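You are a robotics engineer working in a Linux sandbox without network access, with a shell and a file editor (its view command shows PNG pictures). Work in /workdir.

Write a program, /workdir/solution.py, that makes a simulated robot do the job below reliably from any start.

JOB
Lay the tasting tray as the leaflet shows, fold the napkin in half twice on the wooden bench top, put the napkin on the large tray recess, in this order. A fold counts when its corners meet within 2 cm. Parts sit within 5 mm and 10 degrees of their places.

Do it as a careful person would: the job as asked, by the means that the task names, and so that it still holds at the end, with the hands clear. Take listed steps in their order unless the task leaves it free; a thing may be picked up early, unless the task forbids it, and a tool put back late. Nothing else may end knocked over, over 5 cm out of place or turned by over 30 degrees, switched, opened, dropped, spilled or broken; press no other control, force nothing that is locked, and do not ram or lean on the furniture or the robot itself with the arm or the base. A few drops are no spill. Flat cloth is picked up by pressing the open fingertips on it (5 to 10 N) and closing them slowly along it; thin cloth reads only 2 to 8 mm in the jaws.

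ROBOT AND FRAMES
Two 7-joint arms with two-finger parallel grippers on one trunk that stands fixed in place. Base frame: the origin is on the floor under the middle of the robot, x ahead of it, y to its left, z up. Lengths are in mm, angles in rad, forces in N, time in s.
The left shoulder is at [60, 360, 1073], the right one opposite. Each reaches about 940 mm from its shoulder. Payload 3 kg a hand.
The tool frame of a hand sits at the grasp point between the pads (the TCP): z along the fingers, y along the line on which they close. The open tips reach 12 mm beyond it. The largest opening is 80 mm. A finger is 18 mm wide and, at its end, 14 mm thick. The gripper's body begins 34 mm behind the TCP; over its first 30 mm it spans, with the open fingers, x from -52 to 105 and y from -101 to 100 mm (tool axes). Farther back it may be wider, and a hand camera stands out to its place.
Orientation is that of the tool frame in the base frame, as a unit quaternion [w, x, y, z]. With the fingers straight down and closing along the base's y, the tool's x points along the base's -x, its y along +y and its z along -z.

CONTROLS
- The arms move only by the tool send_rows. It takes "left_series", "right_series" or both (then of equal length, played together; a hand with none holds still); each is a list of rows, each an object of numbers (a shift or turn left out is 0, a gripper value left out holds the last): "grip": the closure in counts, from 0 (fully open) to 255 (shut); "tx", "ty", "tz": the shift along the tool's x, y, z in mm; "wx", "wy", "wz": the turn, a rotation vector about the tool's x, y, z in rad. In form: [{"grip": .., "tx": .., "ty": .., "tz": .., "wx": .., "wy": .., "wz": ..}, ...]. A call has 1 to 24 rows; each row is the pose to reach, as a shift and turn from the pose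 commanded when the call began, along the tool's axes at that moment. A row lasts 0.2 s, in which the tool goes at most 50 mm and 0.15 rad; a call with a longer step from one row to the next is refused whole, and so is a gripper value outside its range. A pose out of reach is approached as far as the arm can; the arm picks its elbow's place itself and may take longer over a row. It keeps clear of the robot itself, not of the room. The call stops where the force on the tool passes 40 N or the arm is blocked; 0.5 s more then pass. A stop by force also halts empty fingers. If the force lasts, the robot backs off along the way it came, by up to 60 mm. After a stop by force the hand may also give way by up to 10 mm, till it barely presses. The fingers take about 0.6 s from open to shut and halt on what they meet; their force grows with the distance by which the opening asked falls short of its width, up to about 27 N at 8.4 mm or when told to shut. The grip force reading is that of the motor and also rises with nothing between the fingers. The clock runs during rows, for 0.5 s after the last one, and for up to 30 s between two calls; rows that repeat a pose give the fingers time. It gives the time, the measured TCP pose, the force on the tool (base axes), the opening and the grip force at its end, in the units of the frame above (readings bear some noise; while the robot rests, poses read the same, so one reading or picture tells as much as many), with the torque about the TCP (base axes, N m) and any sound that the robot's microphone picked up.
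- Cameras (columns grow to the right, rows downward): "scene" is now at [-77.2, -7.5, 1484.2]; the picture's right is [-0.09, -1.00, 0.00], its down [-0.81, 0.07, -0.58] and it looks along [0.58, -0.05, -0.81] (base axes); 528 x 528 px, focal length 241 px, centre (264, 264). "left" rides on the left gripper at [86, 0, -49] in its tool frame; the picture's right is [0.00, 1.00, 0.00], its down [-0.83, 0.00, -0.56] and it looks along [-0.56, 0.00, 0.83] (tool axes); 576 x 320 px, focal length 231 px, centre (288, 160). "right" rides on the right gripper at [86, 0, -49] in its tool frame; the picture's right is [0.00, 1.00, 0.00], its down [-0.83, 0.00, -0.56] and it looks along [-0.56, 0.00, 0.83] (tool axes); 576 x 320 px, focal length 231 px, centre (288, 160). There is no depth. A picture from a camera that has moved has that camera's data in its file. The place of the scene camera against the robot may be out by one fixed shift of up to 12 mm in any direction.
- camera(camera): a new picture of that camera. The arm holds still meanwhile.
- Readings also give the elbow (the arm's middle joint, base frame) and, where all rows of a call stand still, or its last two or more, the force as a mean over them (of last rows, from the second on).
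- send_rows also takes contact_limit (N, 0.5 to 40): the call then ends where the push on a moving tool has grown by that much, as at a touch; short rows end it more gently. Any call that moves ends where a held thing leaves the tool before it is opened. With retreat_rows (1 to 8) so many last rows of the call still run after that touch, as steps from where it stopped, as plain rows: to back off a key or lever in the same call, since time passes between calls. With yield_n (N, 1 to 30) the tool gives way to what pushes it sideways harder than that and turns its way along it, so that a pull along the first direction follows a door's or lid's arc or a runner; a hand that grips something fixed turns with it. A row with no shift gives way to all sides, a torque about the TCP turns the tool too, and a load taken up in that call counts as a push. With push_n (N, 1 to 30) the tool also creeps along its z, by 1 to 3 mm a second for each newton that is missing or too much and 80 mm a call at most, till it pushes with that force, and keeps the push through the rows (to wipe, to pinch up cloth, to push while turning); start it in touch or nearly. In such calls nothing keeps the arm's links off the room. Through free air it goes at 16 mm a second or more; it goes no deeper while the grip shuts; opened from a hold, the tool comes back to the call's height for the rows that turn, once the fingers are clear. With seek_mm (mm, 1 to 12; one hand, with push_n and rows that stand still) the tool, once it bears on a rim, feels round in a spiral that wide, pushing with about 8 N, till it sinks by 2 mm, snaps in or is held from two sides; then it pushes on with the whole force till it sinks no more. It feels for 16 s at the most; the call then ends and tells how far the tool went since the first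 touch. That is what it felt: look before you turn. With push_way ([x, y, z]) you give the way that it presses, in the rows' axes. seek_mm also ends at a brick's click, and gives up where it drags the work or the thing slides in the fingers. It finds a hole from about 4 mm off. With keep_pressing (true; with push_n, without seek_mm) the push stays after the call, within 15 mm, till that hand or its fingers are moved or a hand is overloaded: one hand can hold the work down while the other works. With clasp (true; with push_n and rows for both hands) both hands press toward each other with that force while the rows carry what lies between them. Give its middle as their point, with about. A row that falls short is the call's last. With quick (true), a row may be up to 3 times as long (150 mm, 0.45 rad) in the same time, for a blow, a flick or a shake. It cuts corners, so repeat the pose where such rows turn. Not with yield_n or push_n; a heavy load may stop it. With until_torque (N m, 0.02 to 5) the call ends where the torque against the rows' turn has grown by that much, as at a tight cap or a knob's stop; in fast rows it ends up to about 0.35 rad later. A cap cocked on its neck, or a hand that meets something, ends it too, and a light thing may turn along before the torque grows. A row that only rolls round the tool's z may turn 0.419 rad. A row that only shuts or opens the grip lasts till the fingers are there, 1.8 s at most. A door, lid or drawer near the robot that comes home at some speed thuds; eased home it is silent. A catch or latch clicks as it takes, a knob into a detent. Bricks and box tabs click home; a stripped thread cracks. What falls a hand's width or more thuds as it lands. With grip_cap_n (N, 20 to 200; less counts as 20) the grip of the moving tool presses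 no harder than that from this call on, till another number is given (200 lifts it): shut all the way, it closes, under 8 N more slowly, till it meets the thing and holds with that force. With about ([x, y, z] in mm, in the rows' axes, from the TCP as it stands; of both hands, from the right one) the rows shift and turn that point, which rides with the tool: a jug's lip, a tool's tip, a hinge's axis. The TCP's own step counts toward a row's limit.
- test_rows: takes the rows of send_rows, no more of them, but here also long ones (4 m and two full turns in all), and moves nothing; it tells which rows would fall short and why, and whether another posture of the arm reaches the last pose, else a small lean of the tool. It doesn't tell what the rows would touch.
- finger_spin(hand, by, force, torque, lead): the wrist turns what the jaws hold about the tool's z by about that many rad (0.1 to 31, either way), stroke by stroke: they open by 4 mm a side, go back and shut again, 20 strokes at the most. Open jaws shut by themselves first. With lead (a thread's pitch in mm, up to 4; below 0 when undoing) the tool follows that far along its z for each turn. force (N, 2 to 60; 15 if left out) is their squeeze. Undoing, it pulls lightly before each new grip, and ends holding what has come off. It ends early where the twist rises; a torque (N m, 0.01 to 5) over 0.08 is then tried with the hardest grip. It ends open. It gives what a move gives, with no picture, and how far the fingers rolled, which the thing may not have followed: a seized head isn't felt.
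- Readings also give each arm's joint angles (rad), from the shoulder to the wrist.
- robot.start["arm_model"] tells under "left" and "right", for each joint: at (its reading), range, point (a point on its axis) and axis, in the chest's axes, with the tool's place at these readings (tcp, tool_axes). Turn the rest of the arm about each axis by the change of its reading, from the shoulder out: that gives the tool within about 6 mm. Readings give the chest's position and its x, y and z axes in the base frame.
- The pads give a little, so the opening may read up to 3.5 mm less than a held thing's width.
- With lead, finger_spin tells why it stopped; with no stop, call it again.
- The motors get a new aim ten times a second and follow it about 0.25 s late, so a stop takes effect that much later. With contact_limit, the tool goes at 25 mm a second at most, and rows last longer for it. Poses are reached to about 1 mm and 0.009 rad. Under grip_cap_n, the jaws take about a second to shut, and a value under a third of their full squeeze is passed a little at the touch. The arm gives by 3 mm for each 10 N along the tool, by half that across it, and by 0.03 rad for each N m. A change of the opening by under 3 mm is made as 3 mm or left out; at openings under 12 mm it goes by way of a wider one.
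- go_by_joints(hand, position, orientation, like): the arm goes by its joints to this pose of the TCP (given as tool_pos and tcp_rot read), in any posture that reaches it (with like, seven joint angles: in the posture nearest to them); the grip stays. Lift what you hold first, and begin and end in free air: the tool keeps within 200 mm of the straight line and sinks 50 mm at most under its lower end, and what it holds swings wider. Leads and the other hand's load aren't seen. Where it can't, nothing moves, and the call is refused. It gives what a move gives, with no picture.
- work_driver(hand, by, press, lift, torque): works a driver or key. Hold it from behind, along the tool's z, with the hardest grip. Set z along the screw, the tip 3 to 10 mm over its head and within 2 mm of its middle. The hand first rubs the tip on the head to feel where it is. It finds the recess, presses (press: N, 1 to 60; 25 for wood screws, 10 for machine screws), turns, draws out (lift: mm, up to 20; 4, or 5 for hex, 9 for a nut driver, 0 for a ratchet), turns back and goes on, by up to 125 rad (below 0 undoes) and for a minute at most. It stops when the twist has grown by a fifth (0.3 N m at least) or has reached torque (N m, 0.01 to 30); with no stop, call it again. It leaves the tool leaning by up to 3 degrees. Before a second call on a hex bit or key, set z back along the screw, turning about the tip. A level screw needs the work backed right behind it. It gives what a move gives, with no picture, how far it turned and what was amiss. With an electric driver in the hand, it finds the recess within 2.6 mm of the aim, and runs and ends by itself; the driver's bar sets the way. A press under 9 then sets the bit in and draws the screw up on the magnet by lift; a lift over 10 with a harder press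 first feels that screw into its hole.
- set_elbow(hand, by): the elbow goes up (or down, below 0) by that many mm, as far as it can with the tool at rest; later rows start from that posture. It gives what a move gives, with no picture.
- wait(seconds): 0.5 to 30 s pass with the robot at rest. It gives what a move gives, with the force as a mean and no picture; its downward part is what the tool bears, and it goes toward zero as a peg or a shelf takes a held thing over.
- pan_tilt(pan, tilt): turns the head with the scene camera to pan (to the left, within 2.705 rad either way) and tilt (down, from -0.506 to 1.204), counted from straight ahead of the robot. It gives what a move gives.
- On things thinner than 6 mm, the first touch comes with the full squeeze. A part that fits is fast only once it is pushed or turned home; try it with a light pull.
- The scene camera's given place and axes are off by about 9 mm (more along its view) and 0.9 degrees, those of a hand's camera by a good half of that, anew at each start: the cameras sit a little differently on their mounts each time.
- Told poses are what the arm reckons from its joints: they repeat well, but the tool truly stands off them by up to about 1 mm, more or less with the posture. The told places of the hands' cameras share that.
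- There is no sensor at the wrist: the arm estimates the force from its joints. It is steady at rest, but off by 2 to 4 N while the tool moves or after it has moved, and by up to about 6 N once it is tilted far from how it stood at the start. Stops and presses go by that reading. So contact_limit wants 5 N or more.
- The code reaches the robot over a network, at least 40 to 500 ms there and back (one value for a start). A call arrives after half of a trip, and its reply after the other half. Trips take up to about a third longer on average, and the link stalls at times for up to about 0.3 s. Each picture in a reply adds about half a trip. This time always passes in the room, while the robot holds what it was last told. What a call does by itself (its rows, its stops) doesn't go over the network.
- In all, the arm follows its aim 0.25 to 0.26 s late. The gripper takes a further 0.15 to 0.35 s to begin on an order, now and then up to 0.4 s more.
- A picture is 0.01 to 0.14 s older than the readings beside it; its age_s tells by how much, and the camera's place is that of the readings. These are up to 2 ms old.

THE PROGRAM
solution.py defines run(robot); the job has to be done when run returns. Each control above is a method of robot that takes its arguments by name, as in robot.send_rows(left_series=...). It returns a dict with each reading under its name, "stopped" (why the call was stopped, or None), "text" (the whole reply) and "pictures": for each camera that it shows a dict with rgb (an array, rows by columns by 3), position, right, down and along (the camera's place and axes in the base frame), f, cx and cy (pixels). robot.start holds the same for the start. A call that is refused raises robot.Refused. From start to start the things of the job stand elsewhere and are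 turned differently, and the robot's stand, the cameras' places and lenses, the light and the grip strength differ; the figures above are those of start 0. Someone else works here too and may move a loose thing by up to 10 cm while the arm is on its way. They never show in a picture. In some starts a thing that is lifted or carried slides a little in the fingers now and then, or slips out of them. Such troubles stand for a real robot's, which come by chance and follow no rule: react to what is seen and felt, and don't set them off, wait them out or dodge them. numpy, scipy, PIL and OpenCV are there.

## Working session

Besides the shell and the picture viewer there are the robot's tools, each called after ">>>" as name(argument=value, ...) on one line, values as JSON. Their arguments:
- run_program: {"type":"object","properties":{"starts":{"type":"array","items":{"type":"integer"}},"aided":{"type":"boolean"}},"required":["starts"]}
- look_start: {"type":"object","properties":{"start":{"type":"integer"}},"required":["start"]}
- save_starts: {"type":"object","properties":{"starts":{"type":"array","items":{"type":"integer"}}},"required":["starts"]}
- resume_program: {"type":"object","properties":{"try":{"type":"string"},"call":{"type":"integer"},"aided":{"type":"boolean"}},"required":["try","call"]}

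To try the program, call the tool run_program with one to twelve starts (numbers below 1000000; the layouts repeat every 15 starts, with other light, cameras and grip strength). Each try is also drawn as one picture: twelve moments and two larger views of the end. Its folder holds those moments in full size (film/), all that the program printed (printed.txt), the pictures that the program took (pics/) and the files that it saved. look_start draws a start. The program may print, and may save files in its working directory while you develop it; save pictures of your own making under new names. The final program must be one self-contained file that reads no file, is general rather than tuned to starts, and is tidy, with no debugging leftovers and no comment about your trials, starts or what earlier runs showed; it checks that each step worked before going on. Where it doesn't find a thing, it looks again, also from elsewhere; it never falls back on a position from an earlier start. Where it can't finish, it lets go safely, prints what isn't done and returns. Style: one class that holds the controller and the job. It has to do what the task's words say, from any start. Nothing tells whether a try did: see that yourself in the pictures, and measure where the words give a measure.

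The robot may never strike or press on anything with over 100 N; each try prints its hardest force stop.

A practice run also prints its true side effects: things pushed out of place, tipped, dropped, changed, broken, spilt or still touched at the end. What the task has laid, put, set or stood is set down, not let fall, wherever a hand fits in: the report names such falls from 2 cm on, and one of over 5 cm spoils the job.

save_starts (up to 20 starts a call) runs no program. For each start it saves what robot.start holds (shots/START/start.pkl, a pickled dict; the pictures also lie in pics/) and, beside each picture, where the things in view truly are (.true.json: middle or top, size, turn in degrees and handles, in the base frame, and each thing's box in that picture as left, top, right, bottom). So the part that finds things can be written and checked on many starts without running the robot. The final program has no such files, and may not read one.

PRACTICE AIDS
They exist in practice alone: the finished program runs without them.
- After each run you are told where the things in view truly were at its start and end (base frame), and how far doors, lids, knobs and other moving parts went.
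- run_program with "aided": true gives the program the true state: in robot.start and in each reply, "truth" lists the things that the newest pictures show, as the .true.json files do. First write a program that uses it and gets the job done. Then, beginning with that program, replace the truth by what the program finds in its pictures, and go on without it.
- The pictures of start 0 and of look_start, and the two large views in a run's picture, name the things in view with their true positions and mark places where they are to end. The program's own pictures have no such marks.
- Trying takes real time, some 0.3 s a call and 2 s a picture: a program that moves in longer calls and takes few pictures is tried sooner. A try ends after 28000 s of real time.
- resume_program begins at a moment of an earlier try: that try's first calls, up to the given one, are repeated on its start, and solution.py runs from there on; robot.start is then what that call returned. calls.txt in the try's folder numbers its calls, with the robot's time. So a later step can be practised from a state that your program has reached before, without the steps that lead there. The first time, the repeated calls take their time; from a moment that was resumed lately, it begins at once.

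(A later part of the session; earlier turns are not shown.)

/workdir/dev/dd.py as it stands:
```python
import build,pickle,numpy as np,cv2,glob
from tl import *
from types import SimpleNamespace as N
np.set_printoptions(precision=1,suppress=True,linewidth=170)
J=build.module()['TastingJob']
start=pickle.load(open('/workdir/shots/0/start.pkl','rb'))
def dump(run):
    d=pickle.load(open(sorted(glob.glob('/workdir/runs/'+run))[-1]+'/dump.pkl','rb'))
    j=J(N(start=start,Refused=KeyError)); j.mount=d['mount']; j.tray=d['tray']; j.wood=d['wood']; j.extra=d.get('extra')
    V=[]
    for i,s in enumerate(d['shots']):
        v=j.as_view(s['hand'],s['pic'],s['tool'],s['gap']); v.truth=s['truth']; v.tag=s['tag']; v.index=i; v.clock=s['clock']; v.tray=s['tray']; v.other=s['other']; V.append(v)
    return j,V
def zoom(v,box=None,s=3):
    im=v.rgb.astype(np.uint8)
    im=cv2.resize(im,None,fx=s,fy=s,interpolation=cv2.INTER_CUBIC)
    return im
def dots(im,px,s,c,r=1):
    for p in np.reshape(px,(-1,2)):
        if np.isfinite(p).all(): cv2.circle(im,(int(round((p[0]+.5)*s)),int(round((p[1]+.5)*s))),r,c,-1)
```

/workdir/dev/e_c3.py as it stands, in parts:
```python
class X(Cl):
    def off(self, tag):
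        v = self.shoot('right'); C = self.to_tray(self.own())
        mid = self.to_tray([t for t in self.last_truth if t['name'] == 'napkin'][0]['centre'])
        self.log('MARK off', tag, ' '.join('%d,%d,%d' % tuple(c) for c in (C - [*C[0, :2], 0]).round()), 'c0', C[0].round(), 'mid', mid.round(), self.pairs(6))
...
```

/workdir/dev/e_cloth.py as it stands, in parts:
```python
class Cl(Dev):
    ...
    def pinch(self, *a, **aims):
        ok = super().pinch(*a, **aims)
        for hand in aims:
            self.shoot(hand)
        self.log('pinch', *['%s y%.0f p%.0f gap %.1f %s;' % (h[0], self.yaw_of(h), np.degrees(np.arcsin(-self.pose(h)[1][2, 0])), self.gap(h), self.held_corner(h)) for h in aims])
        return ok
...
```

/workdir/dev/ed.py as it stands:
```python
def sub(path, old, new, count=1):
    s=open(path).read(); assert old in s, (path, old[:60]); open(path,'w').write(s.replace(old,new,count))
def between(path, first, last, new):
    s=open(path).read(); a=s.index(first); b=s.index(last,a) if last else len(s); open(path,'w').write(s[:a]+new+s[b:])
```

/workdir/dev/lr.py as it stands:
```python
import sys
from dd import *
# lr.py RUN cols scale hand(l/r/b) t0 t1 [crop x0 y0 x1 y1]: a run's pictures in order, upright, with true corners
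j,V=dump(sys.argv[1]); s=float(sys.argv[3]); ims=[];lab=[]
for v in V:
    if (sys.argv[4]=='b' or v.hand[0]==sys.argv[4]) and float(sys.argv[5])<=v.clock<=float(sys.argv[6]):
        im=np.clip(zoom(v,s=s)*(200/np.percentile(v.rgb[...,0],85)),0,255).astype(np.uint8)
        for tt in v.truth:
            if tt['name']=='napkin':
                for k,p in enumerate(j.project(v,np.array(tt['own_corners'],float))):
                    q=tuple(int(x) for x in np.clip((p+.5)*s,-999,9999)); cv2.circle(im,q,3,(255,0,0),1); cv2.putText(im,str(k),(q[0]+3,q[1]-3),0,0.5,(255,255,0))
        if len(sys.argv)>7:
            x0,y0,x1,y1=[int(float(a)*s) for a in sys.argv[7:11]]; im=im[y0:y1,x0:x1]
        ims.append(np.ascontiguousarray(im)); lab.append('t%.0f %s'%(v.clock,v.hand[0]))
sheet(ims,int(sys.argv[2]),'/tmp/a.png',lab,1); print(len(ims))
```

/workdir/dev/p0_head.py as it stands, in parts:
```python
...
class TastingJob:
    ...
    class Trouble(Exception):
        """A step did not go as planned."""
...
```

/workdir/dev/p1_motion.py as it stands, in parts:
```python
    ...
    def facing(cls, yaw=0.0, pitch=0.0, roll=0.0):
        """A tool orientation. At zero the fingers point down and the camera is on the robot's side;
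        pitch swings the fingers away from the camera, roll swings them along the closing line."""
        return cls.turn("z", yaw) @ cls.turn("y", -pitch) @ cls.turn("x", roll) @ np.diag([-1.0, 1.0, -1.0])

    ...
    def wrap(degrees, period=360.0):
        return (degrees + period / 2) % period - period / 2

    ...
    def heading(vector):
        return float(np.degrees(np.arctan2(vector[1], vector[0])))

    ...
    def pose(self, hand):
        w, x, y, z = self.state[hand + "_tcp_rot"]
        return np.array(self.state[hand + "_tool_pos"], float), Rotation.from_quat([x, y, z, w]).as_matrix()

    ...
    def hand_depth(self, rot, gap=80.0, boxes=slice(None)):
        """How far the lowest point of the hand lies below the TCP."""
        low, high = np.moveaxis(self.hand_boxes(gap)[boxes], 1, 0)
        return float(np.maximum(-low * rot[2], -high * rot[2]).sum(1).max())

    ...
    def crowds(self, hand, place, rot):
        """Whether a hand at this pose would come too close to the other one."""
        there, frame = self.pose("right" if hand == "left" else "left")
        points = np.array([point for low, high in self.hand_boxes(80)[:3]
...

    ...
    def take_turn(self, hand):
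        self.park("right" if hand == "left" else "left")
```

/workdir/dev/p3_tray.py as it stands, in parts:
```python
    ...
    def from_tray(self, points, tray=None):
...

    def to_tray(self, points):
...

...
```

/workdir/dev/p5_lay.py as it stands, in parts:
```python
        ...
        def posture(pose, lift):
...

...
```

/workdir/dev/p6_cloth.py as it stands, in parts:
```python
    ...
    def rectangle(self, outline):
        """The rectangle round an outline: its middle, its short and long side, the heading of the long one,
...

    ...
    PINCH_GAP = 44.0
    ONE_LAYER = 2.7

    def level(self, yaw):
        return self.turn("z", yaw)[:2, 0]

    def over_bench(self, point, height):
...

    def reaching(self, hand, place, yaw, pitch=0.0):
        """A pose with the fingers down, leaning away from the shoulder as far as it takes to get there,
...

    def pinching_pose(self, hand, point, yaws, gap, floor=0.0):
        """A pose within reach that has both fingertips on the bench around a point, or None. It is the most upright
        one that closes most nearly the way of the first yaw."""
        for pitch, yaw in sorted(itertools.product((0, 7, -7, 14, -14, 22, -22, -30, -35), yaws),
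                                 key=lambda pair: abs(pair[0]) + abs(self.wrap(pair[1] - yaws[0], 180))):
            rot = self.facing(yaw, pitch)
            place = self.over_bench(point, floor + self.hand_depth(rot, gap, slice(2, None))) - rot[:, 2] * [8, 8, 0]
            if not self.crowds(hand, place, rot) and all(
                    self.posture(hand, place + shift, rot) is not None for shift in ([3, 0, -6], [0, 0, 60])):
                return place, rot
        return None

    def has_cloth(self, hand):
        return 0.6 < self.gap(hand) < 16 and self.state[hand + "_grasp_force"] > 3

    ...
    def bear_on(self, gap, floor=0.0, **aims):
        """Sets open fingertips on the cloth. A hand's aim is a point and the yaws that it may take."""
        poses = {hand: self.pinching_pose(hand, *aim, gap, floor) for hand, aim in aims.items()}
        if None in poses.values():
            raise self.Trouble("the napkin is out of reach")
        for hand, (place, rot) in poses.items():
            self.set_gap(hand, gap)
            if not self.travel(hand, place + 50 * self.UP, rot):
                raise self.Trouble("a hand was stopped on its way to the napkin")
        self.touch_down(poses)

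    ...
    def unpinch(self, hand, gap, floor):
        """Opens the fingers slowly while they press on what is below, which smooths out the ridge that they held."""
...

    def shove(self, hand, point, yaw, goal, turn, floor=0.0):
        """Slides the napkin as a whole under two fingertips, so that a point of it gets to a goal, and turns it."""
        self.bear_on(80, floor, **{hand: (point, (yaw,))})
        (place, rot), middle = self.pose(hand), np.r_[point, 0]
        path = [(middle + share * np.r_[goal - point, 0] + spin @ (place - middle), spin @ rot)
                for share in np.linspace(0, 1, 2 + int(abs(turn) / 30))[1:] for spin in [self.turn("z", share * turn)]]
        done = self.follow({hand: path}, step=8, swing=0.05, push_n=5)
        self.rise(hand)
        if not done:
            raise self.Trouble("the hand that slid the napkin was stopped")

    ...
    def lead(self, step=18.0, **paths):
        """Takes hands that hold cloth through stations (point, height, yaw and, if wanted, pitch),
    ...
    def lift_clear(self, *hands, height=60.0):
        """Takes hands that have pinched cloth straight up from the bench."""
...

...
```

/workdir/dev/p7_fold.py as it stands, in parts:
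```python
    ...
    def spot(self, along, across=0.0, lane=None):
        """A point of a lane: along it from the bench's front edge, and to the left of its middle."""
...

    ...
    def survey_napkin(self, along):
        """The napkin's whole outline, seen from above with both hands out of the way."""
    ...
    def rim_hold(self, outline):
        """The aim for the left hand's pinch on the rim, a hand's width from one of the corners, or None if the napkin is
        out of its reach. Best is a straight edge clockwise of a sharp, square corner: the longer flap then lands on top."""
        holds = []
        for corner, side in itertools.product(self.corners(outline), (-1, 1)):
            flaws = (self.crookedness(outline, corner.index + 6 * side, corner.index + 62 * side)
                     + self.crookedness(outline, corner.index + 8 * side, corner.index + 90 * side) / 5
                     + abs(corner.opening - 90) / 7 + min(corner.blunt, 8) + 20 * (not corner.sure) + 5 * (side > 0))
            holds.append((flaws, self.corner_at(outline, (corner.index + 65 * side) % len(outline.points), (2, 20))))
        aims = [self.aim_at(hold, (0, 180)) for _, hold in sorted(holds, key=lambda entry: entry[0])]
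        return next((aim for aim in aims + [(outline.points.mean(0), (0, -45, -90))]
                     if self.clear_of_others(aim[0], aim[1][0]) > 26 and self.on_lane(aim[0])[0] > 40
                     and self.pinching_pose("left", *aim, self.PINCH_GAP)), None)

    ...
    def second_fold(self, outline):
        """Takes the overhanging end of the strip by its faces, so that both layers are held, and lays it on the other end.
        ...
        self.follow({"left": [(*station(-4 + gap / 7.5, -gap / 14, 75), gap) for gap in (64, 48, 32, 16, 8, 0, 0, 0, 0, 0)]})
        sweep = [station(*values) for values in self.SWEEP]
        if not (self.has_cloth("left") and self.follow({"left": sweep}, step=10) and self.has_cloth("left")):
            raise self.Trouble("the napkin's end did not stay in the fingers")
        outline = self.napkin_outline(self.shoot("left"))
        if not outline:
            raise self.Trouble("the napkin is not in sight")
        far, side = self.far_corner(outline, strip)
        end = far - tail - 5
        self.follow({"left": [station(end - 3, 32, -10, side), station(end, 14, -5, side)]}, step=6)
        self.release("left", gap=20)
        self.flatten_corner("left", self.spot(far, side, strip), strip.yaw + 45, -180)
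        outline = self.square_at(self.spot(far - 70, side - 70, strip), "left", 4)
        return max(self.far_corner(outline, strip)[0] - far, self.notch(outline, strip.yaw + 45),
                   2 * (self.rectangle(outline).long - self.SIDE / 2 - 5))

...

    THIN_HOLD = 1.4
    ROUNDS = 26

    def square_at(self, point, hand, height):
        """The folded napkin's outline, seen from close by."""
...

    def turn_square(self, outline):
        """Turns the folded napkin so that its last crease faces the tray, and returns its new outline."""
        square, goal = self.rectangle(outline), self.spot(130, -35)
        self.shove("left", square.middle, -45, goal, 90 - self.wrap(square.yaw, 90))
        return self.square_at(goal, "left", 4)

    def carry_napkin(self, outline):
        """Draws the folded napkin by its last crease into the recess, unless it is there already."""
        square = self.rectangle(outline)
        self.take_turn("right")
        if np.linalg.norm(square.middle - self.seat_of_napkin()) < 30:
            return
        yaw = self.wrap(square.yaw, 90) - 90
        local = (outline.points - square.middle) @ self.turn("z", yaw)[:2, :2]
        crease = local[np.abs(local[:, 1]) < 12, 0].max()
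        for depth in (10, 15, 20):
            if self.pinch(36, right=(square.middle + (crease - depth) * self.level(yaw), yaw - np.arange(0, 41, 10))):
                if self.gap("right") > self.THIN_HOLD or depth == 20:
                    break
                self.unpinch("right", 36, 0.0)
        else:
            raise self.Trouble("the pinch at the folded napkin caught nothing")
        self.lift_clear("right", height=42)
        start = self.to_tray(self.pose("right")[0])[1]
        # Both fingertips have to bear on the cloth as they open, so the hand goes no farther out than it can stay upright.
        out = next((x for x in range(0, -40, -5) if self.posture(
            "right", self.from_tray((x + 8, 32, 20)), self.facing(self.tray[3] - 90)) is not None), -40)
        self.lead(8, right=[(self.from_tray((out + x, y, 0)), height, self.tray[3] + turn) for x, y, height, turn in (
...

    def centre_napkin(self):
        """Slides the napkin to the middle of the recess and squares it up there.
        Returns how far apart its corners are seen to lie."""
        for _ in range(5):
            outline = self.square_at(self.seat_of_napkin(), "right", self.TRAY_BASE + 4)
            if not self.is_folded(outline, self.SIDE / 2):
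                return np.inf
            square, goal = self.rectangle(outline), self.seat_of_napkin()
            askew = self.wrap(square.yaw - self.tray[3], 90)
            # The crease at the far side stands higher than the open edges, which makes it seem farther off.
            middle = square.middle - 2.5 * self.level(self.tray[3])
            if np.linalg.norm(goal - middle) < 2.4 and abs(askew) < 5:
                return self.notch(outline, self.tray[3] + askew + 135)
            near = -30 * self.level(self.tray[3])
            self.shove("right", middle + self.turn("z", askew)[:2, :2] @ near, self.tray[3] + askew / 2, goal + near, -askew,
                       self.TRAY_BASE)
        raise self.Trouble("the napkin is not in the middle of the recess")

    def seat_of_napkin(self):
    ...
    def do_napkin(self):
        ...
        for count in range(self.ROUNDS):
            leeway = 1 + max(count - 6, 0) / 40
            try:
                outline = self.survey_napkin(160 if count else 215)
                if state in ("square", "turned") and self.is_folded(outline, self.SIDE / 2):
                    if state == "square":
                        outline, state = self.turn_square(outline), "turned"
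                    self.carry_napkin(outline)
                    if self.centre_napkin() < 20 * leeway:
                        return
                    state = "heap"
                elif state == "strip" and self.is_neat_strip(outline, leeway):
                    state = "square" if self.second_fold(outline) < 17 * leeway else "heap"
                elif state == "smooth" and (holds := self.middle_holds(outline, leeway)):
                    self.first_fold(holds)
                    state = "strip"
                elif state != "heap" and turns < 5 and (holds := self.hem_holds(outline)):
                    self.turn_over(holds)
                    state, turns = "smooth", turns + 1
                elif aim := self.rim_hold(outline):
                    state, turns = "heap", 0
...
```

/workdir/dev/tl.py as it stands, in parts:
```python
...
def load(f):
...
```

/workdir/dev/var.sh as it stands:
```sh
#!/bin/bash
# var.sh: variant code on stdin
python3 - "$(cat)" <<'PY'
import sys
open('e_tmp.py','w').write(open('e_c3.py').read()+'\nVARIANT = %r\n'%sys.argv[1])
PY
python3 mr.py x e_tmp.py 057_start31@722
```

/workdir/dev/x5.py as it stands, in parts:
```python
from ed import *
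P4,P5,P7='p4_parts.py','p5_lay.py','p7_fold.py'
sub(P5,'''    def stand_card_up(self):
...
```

View /tmp/a.png

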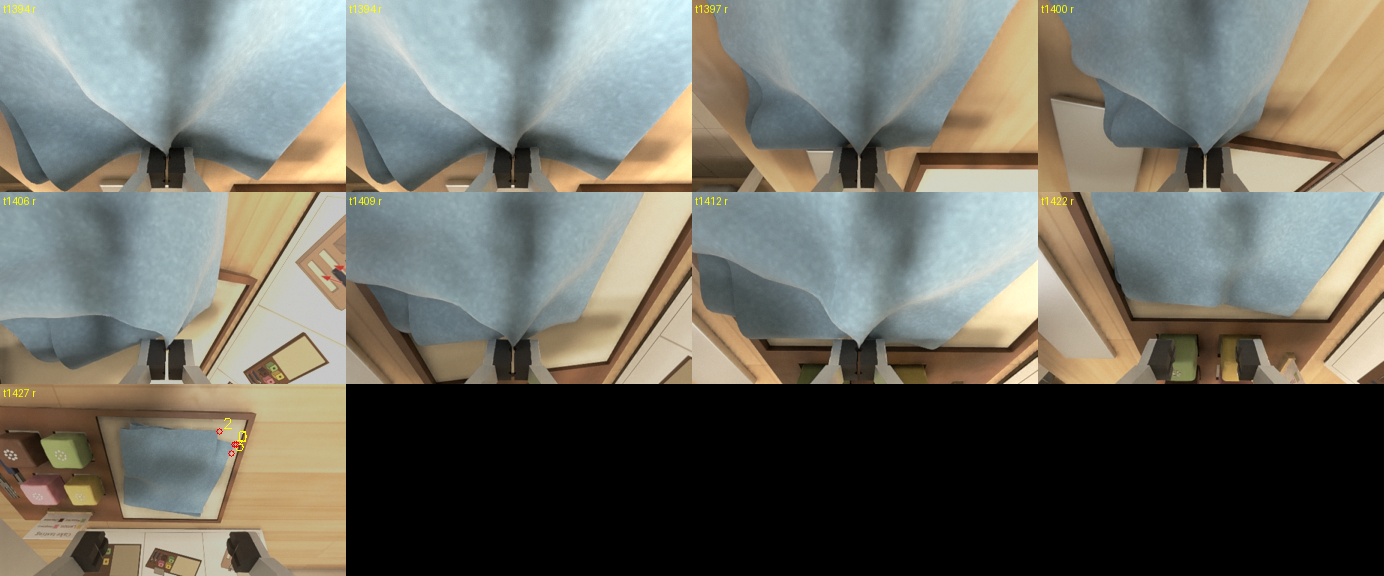

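```bash
cd /workdir/dev; cat >> e_c3.py <<'EOF'


def by_corner(j, heading, path, gap=40, deeper=2, first=42):
    square, goal = j.rectangle(j.survey_napkin(160)), j.spot(135, -25)
    j.shove("left", square.middle, -45, goal, heading + 135 - j.wrap(square.yaw, 90))
    outline = j.square_at(goal, "left", 4)
    square = j.rectangle(outline)
    j.take_turn("right")
    yaw = j.wrap(square.yaw + 45 - heading, 90) + heading
    tip = outline.points[np.argmax(outline.points @ j.level(yaw))]
    j.pinch(gap, right=(tip - (18 + deeper) * j.level(yaw), yaw - np.arange(0, 41, 10)))
    j.off('pinched at %s' % j.to_tray(j.pose('right')[0]).round())
    j.lift_clear("right", height=first); j.off('lifted')
    for x, y, height, turn in path:
        j.lead(8, right=[(j.from_tray((x, y, 0)), height, j.tray[3] + turn)]); j.off('%d,%d' % (x, y))
    j.unpinch("right", gap, j.TRAY_BASE); j.off('open')
    o = j.square_at(j.seat_of_napkin(), 'right', 12); square = j.rectangle(o)
    askew = j.wrap(square.yaw - j.tray[3], 90)
    j.shove('right', square.middle, j.tray[3] + askew / 2, j.seat_of_napkin(), -askew, j.TRAY_BASE); j.off('shoved')
EOF
./var.sh <<'EOF'
by_corner(j, -65, [(-80, 190, 42, -60), (-30, 120, 40, -65), (-22, 30, 36, -80)])
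EOF
```

```text
057_start31 (722, 1352.4, 'camera')
```

>>> resume_program(try="057_start31", call=722, aided=true)

```text
start 31: the program ran to its end; ended at 1437 s after 46 calls; force stops 0; side effects: none; picture: runs/062_start31/film.png
truly, at the start (base frame, mm): tasting tray middle [841.0, -161.0, 747.0], turned -91.0 degrees; flavour card middle [689.0, 195.0, 773.0], turned -77.0 degrees; iced petit four middle [628.0, -145.0, 763.0], turned 91.0 degrees; iced petit four middle [603.0, 19.0, 761.0], turned -89.0 degrees; iced petit four middle [671.0, -231.0, 763.0], turned 85.0 degrees; iced petit four middle [628.0, -48.0, 763.0], turned 78.0 degrees; cake fork middle [594.0, -339.0, 746.0], turned 163.0 degrees; cake fork middle [692.0, -365.0, 746.0], turned 1.0 degrees; napkin middle [769.0, 231.0, 757.0], its own corners [[746.0, 321.0, 742.0], [732.0, 242.0, 749.0], [831.0, 117.0, 741.0], [781.0, 278.0, 761.0]], 25% lying open; wooden bench top top [874.0, 370.0, 740.0], turned -90.0 degrees; large tray recess top [843.0, -59.0, 749.0], turned -91.0 degrees; sample plate middle [654.0, -90.0, 743.0], turned -91.0 degrees; clothes peg middle [642.0, 395.0, 748.0], turned -10.0 degrees
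truly, at the end (base frame, mm): tasting tray middle [841.0, -161.0, 747.0], turned -91.0 degrees; flavour card middle [918.0, -262.0, 782.0], turned -91.0 degrees; iced petit four middle [854.0, -205.0, 766.0], turned 89.0 degrees; iced petit four middle [783.0, -204.0, 766.0], turned 90.0 degrees; iced petit four middle [782.0, -269.0, 766.0], turned 89.0 degrees; napkin middle [822.0, -58.0, 753.0], its own corners [[768.0, 36.0, 751.0], [769.0, 36.0, 755.0], [767.0, 29.0, 755.0], [781.0, 37.0, 750.0]], 26% lying open; wooden bench top top [874.0, 370.0, 740.0], turned -90.0 degrees; large tray recess top [843.0, -59.0, 749.0], turned -91.0 degrees; sample plate middle [654.0, -90.0, 743.0], turned -91.0 degrees; leaflet middle [1085.0, -53.0, 873.0], turned -90.0 degrees; clothes peg middle [642.0, 398.0, 748.0], turned -12.0 degrees
```

```bash
cd /workdir/dev; grep -E "MARK|pinch|Error|Trouble" ../runs/062_start31/log.txt | cut -c1-170; python3 lr.py 062_start31 4 0.6 b 1370 1500
```

```text
1373 MARK square [-161.  245.] -20 162x158 [ 5  7  8 14 18 18]
1395 pinch r y-75 p-22 gap 8.8 c3@188;
1395 MARK off pinched at [-121.  267.    8.] 0,0,-7 0,0,-3 -2,-8,-2 15,-2,-7 c0 [-212.  440.   -7.] mid [-159.  346.   -4.] [ 4  8 10 15 16 19]
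1398 MARK off lifted 0,0,-7 0,0,-3 -1,-7,-2 14,-2,-7 c0 [-210.  438.   -7.] mid [-158.  343.   -2.] [ 4  7  9 14 15 17]
1401 MARK off -80,190 0,0,-6 0,1,-3 -1,-7,-2 14,-1,-7 c0 [-166.  352.   -6.] mid [-112.  260.    1.] [ 3  8  8 14 15 17]
1404 MARK off -30,120 0,0,-7 1,1,-4 0,-7,-4 14,1,-7 c0 [-122.  281.   -7.] mid [-65. 191.   5.] [ 3  8  8 13 14 16]
1407 MARK off -22,30 0,0,9 1,-1,12 -3,-7,11 12,-3,8 c0 [-63. 214.   9.] mid [-36. 109.   6.] [ 3  7  8 12 12 16]
1421 MARK off open 0,0,9 2,-1,12 -2,-7,10 12,-4,8 c0 [-62. 213.   9.] mid [-40. 107.   5.] [ 4  7  7 11 13 14]
1426 MARK square [-38.   4.] -36 162x161 [ 4  7  7 11 13 14]
    raise self.Trouble("the hand that slid the napkin was stopped")
<run_path>.TastingJob.Trouble: the hand that slid the napkin was stopped
9
```

View /tmp/a.png

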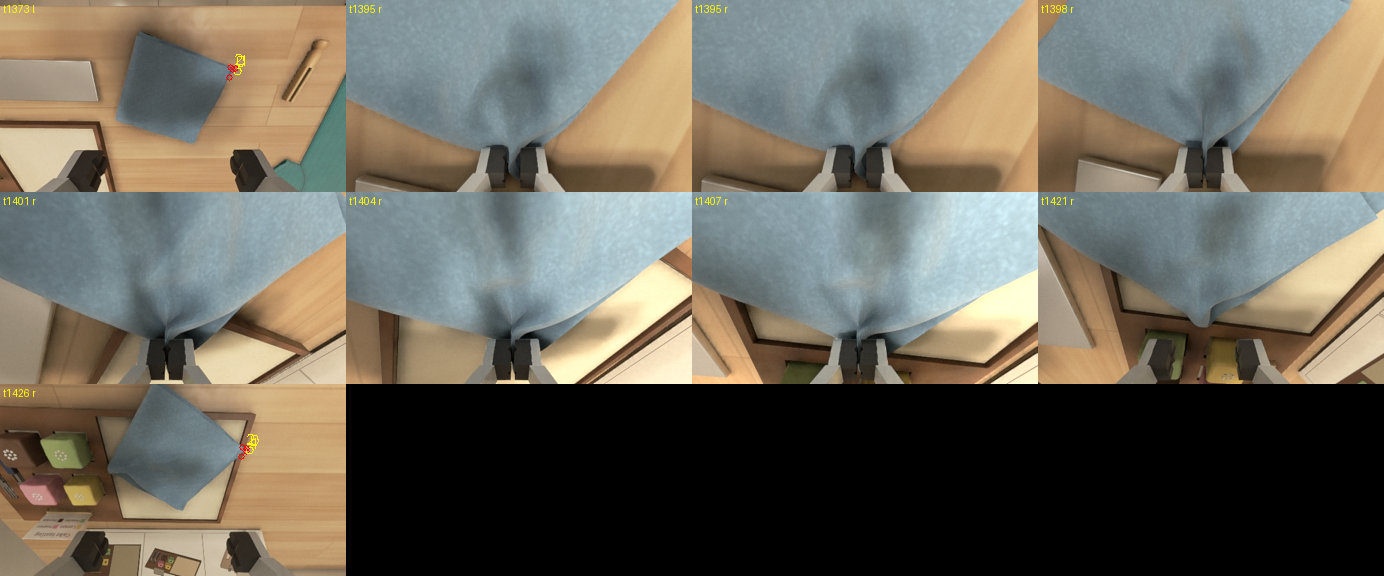

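```bash
cd /workdir/dev
grep -n "pinching_pose\|THIN_HOLD" p*.py e_cloth.py fake2.py; python3 - <<'EOF'
from ed import *
between('p6_cloth.py','    def pinching_pose','    def has_cloth','''    def pinching_pose(self, hand, gap, floor, point, yaws, pitches=PITCHES):
        """A pose within reach that has both fingertips on the bench around a point, or None. It is the most upright
        one that closes most nearly the way of the first yaw."""
        for pitch, yaw in sorted(itertools.product(pitches, yaws),
                                 key=lambda pair: abs(pair[0]) + abs(self.wrap(pair[1] - yaws[0], 180))):
            rot = self.facing(yaw, pitch)
            place = self.over_bench(point, floor + self.hand_depth(rot, gap, slice(2, None))) - rot[:, 2] * [8, 8, 0]
            if not self.crowds(hand, place, rot) and all(
                    self.posture(hand, place + shift, rot) is not None for shift in ([3, 0, -6], [0, 0, 60])):
                return place, rot
        return None

''')
sub('p6_cloth.py','    ONE_LAYER = 2.7\n','    ONE_LAYER = 2.7\n    PITCHES = (0, 7, -7, 14, -14, 22, -22, -30, -35)\n')
sub('p6_cloth.py','self.pinching_pose(hand, *aim, gap, floor)','self.pinching_pose(hand, gap, floor, *aim)')
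sub('p7_fold.py','self.pinching_pose("left", *aim, self.PINCH_GAP)','self.pinching_pose("left", self.PINCH_GAP, 0.0, *aim)')
sub('p6_cloth.py','''        self.bear_on(80, floor, **{hand: (point, (yaw,))})
''','''        pitches = [pitch for pitch in self.PITCHES if self.pinching_pose(hand, 80, floor, goal, (yaw + turn,), (pitch,))]
        self.bear_on(80, floor, **{hand: (point, (yaw,), pitches or self.PITCHES)})
''')
sub('p7_fold.py','    THIN_HOLD = 1.4\n','    LEADING = -68.0\n')
between('p7_fold.py','    def turn_square','    def centre_napkin','''    def turn_square(self, outline):
        """Turns the folded napkin so that its closed corner points at the tray, and returns its new outline."""
        square, goal = self.rectangle(outline), self.spot(125, -28)
        self.shove("left", square.middle, -45, goal, self.LEADING + 135 - self.wrap(square.yaw, 90))
        return self.square_at(goal, "left", 4)

    def carry_napkin(self, outline):
        """Draws the folded napkin into the recess, unless it is there already. It is taken at its closed corner,
        where a pinch does not shift one layer against another."""
        square = self.rectangle(outline)
        self.take_turn("right")
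        if np.linalg.norm(square.middle - self.seat_of_napkin()) < 60:
            return
        yaw = self.wrap(square.yaw + 45 - self.LEADING, 90) + self.LEADING
        tip = outline.points[np.argmax(outline.points @ self.level(yaw))]
        if not any(self.pinch(gap, right=(tip - gap / 2 * self.level(yaw), yaw - np.arange(0, 41, 10))) for gap in (40, 50)):
            raise self.Trouble("the pinch at the folded napkin caught nothing")
        self.lift_clear("right", height=42)
        start = self.to_tray(self.pose("right")[0])[1]
        # Both fingertips have to bear on the cloth as they open, so the hand goes no farther out than it can stay upright.
        out = next((x for x in range(30, -30, -5) if self.posture(
            "right", self.from_tray((x + 8, 30, 20)), self.facing(self.tray[3] - 80)) is not None), -30)
        self.lead(8, right=[(self.from_tray((x, y, 0)), height, self.tray[3] + turn) for x, y, height, turn in (
            (out / 2 - 60, 190, 42, -62), (out / 2 - 15, 120, 40, -65), (out, 30, 36, -80)) if y < max(start - 20, 40)])
        self.unpinch("right", 40, self.TRAY_BASE)

''')
between('p7_fold.py','            askew = self.wrap(square.yaw - self.tray[3], 90)','            if np.linalg.norm(goal - middle)','''            askew = self.wrap(square.yaw - self.tray[3] + 20, 90) - 20
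            # The creases stand higher than the open edges, which makes them seem farther out.
            middle = square.middle + self.turn("z", self.tray[3] + askew)[:2, :2] @ [-2.5, 1.0]
''')
sub('p7_fold.py','self.centre_napkin() < 20 * leeway','self.centre_napkin() < 24 * leeway')
sub('p7_fold.py','self.second_fold(outline) < 17 * leeway','self.second_fold(outline) < 18 * leeway')
sub('p7_fold.py','end = far - tail - 5','end = far - tail - 4')
EOF
cat > t_k.py <<'EOF'
from dd import *
import json,os
# reach of the corner carry in all layouts
seen={}
for d in sorted(glob.glob('/workdir/runs/05[347]_*')):
    n=int(d.split('start')[-1])%15
    if os.path.exists(d+'/dump.pkl'):
        D=pickle.load(open(d+'/dump.pkl','rb'))
        if 'lane' in D.get('more',{}): seen[n]=(D['tray'],D['more']['lane'])
j=J(N(start=start,Refused=KeyError)); j.crowds=lambda *a:False
def show(p): return None if p is None else 'y%.0f p%.0f'%(j.heading(p[1][:,1])-90,j.heading(-p[1][2,::-2]))
for n,(tray,lane) in sorted(seen.items()):
    j.tray,j.lane=tray,lane; mid=j.spot(125,-28); pt=mid+90*j.level(-68)
    P=[show(j.pinching_pose('right',40,0,pt+e,-68-np.arange(0,41,10))) for e in (0,8)]
    out=next((x for x in range(30,-30,-5) if j.posture('right',j.from_tray((x+8,30,20)),j.facing(tray[3]-80)) is not None),-30)
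    L=[]
    for x,y,h,t in ((out/2-60,190,42,-62),(out/2-15,120,40,-65),(out,30,36,-80)):
        p,R=j.reaching('right',j.over_bench(j.from_tray((x,y,0)),h),tray[3]+t); L.append('%.0f/%.0f'%(np.degrees(np.arccos(-R[2,2])),p[2]-j.bench))
    g=j.seat_of_napkin()-30*j.level(tray[3])
    print(n,tray,lane.origin,'pinch',j.to_tray(np.r_[pt,0])[:2].round(),P,'out',out,L,'end',[show(j.pinching_pose('right',80,8.7,g,(tray[3]+a,))) for a in (0,18)],'plate %.0f'%lane.others.query(pt+20*j.level(-68))[0])
EOF
python3 t_k.py
```

```text
p6_cloth.py:108:    def pinching_pose(self, hand, point, yaws, gap, floor=0.0):
p6_cloth.py:131:        poses = {hand: self.pinching_pose(hand, *aim, gap, floor) for hand, aim in aims.items()}
p7_fold.py:116:                     and self.pinching_pose("left", *aim, self.PINCH_GAP)), None)
p7_fold.py:421:    THIN_HOLD = 1.4
p7_fold.py:451:                if self.gap("right") > self.THIN_HOLD or depth == 20:
0 [ 800.5 -197.2  748.8   -0.2] [551. 216.] pinch [-92. 300.] ['y-68 p-7', 'y-78 p-14'] out 25 ['0/42', '0/40', '0/36'] end ['y-0 p-0', 'y18 p-0'] plate 51
1 [ 840.5 -162.4  747.7   -0.7] [549. 213.] pinch [-136.  262.] ['y-68 p-7', 'y-78 p-14'] out -25 ['8/42', '8/40', '0/36'] end ['y-1 p7', 'y17 p7'] plate 33
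2 [ 805.1 -197.6  748.6   -2. ] [549.5 213. ] pinch [-108.  295.] ['y-68 p-7', 'y-78 p-14'] out 20 ['0/42', '8/40', '0/36'] end ['y-2 p-0', 'y16 p-0'] plate 62
3 [ 814.1 -215.3  748.4   -1.9] [550. 213.] pinch [-116.  313.] ['y-68 p-7', 'y-78 p-14'] out 15 ['0/42', '8/40', '0/36'] end ['y-2 p-0', 'y16 p-0'] plate 52
4 [ 798.9 -234.6  747.     3.1] [547. 165.] pinch [-77. 293.] ['y-68 p-0', 'y-68 p-0'] out 30 ['0/42', '0/40', '0/36'] end ['y3 p-0', 'y21 p-0'] plate 59
5 [ 814.8 -287.3  748.2    2.7] [548. 114.] pinch [-94. 295.] ['y-68 p-0', 'y-68 p-0'] out 30 ['0/42', '0/40', '0/36'] end ['y3 p-0', 'y21 p-0'] plate 61
6 [ 817.5 -194.3  748.6    0.1] [550. 213.] pinch [-108.  296.] ['y-68 p-7', 'y-78 p-14'] out 5 ['0/42', '8/40', '0/36'] end ['y0 p-0', 'y18 p-0'] plate 64
7 [ 794.3 -167.3  749.    -0.3] [550.5 262. ] pinch [-87. 317.] ['y-78 p-30', 'y-88 p-30'] out 25 ['0/42', '8/40', '0/36'] end ['y-0 p-0', 'y18 p-0'] plate 63
8 [ 807.4 -215.3  748.7    1. ] [548.5 212. ] pinch [-95. 318.] ['y-68 p-7', 'y-78 p-14'] out 20 ['0/42', '0/40', '0/36'] end ['y1 p-0', 'y19 p-0'] plate 71
9 [ 802.1 -188.2  748.3   -1.8] [549.5 212. ] pinch [-103.  286.] ['y-68 p-7', 'y-78 p-14'] out 20 ['0/42', '8/40', '0/36'] end ['y-2 p-0', 'y16 p-0'] plate 54
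10 [ 801.3 -187.9  748.4   -1.2] [549. 213.] pinch [-100.  287.] ['y-68 p-7', 'y-78 p-14'] out 20 ['0/42', '0/40', '0/36'] end ['y-1 p-0', 'y17 p-0'] plate 55
11 [ 801.5 -191.8  748.4   -1.7] [550. 215.] pinch [-102.  292.] ['y-68 p-7', 'y-78 p-14'] out 20 ['0/42', '0/40', '0/36'] end ['y-2 p-0', 'y16 p-0'] plate 61
12 [ 814.6 -219.3  748.     3.2] [548. 164.] pinch [-93. 277.] ['y-68 p-0', 'y-68 p-0'] out 15 ['0/42', '0/40', '0/36'] end ['y3 p-0', 'y21 p-0'] plate 44
13 [ 823.1 -243.3  748.     3.5] [549. 164.] pinch [-97. 302.] ['y-68 p-0', 'y-68 p-0'] out 15 ['0/42', '0/40', '0/36'] end ['y4 p-0', 'y22 p-0'] plate 58
14 [ 822.  -215.4  747.6   -1. ] [550. 163.] pinch [-118.  265.] ['y-68 p-0', 'y-68 p-0'] out 5 ['0/42', '8/40', '0/36'] end ['y-1 p-0', 'y17 p-0'] plate 32
```

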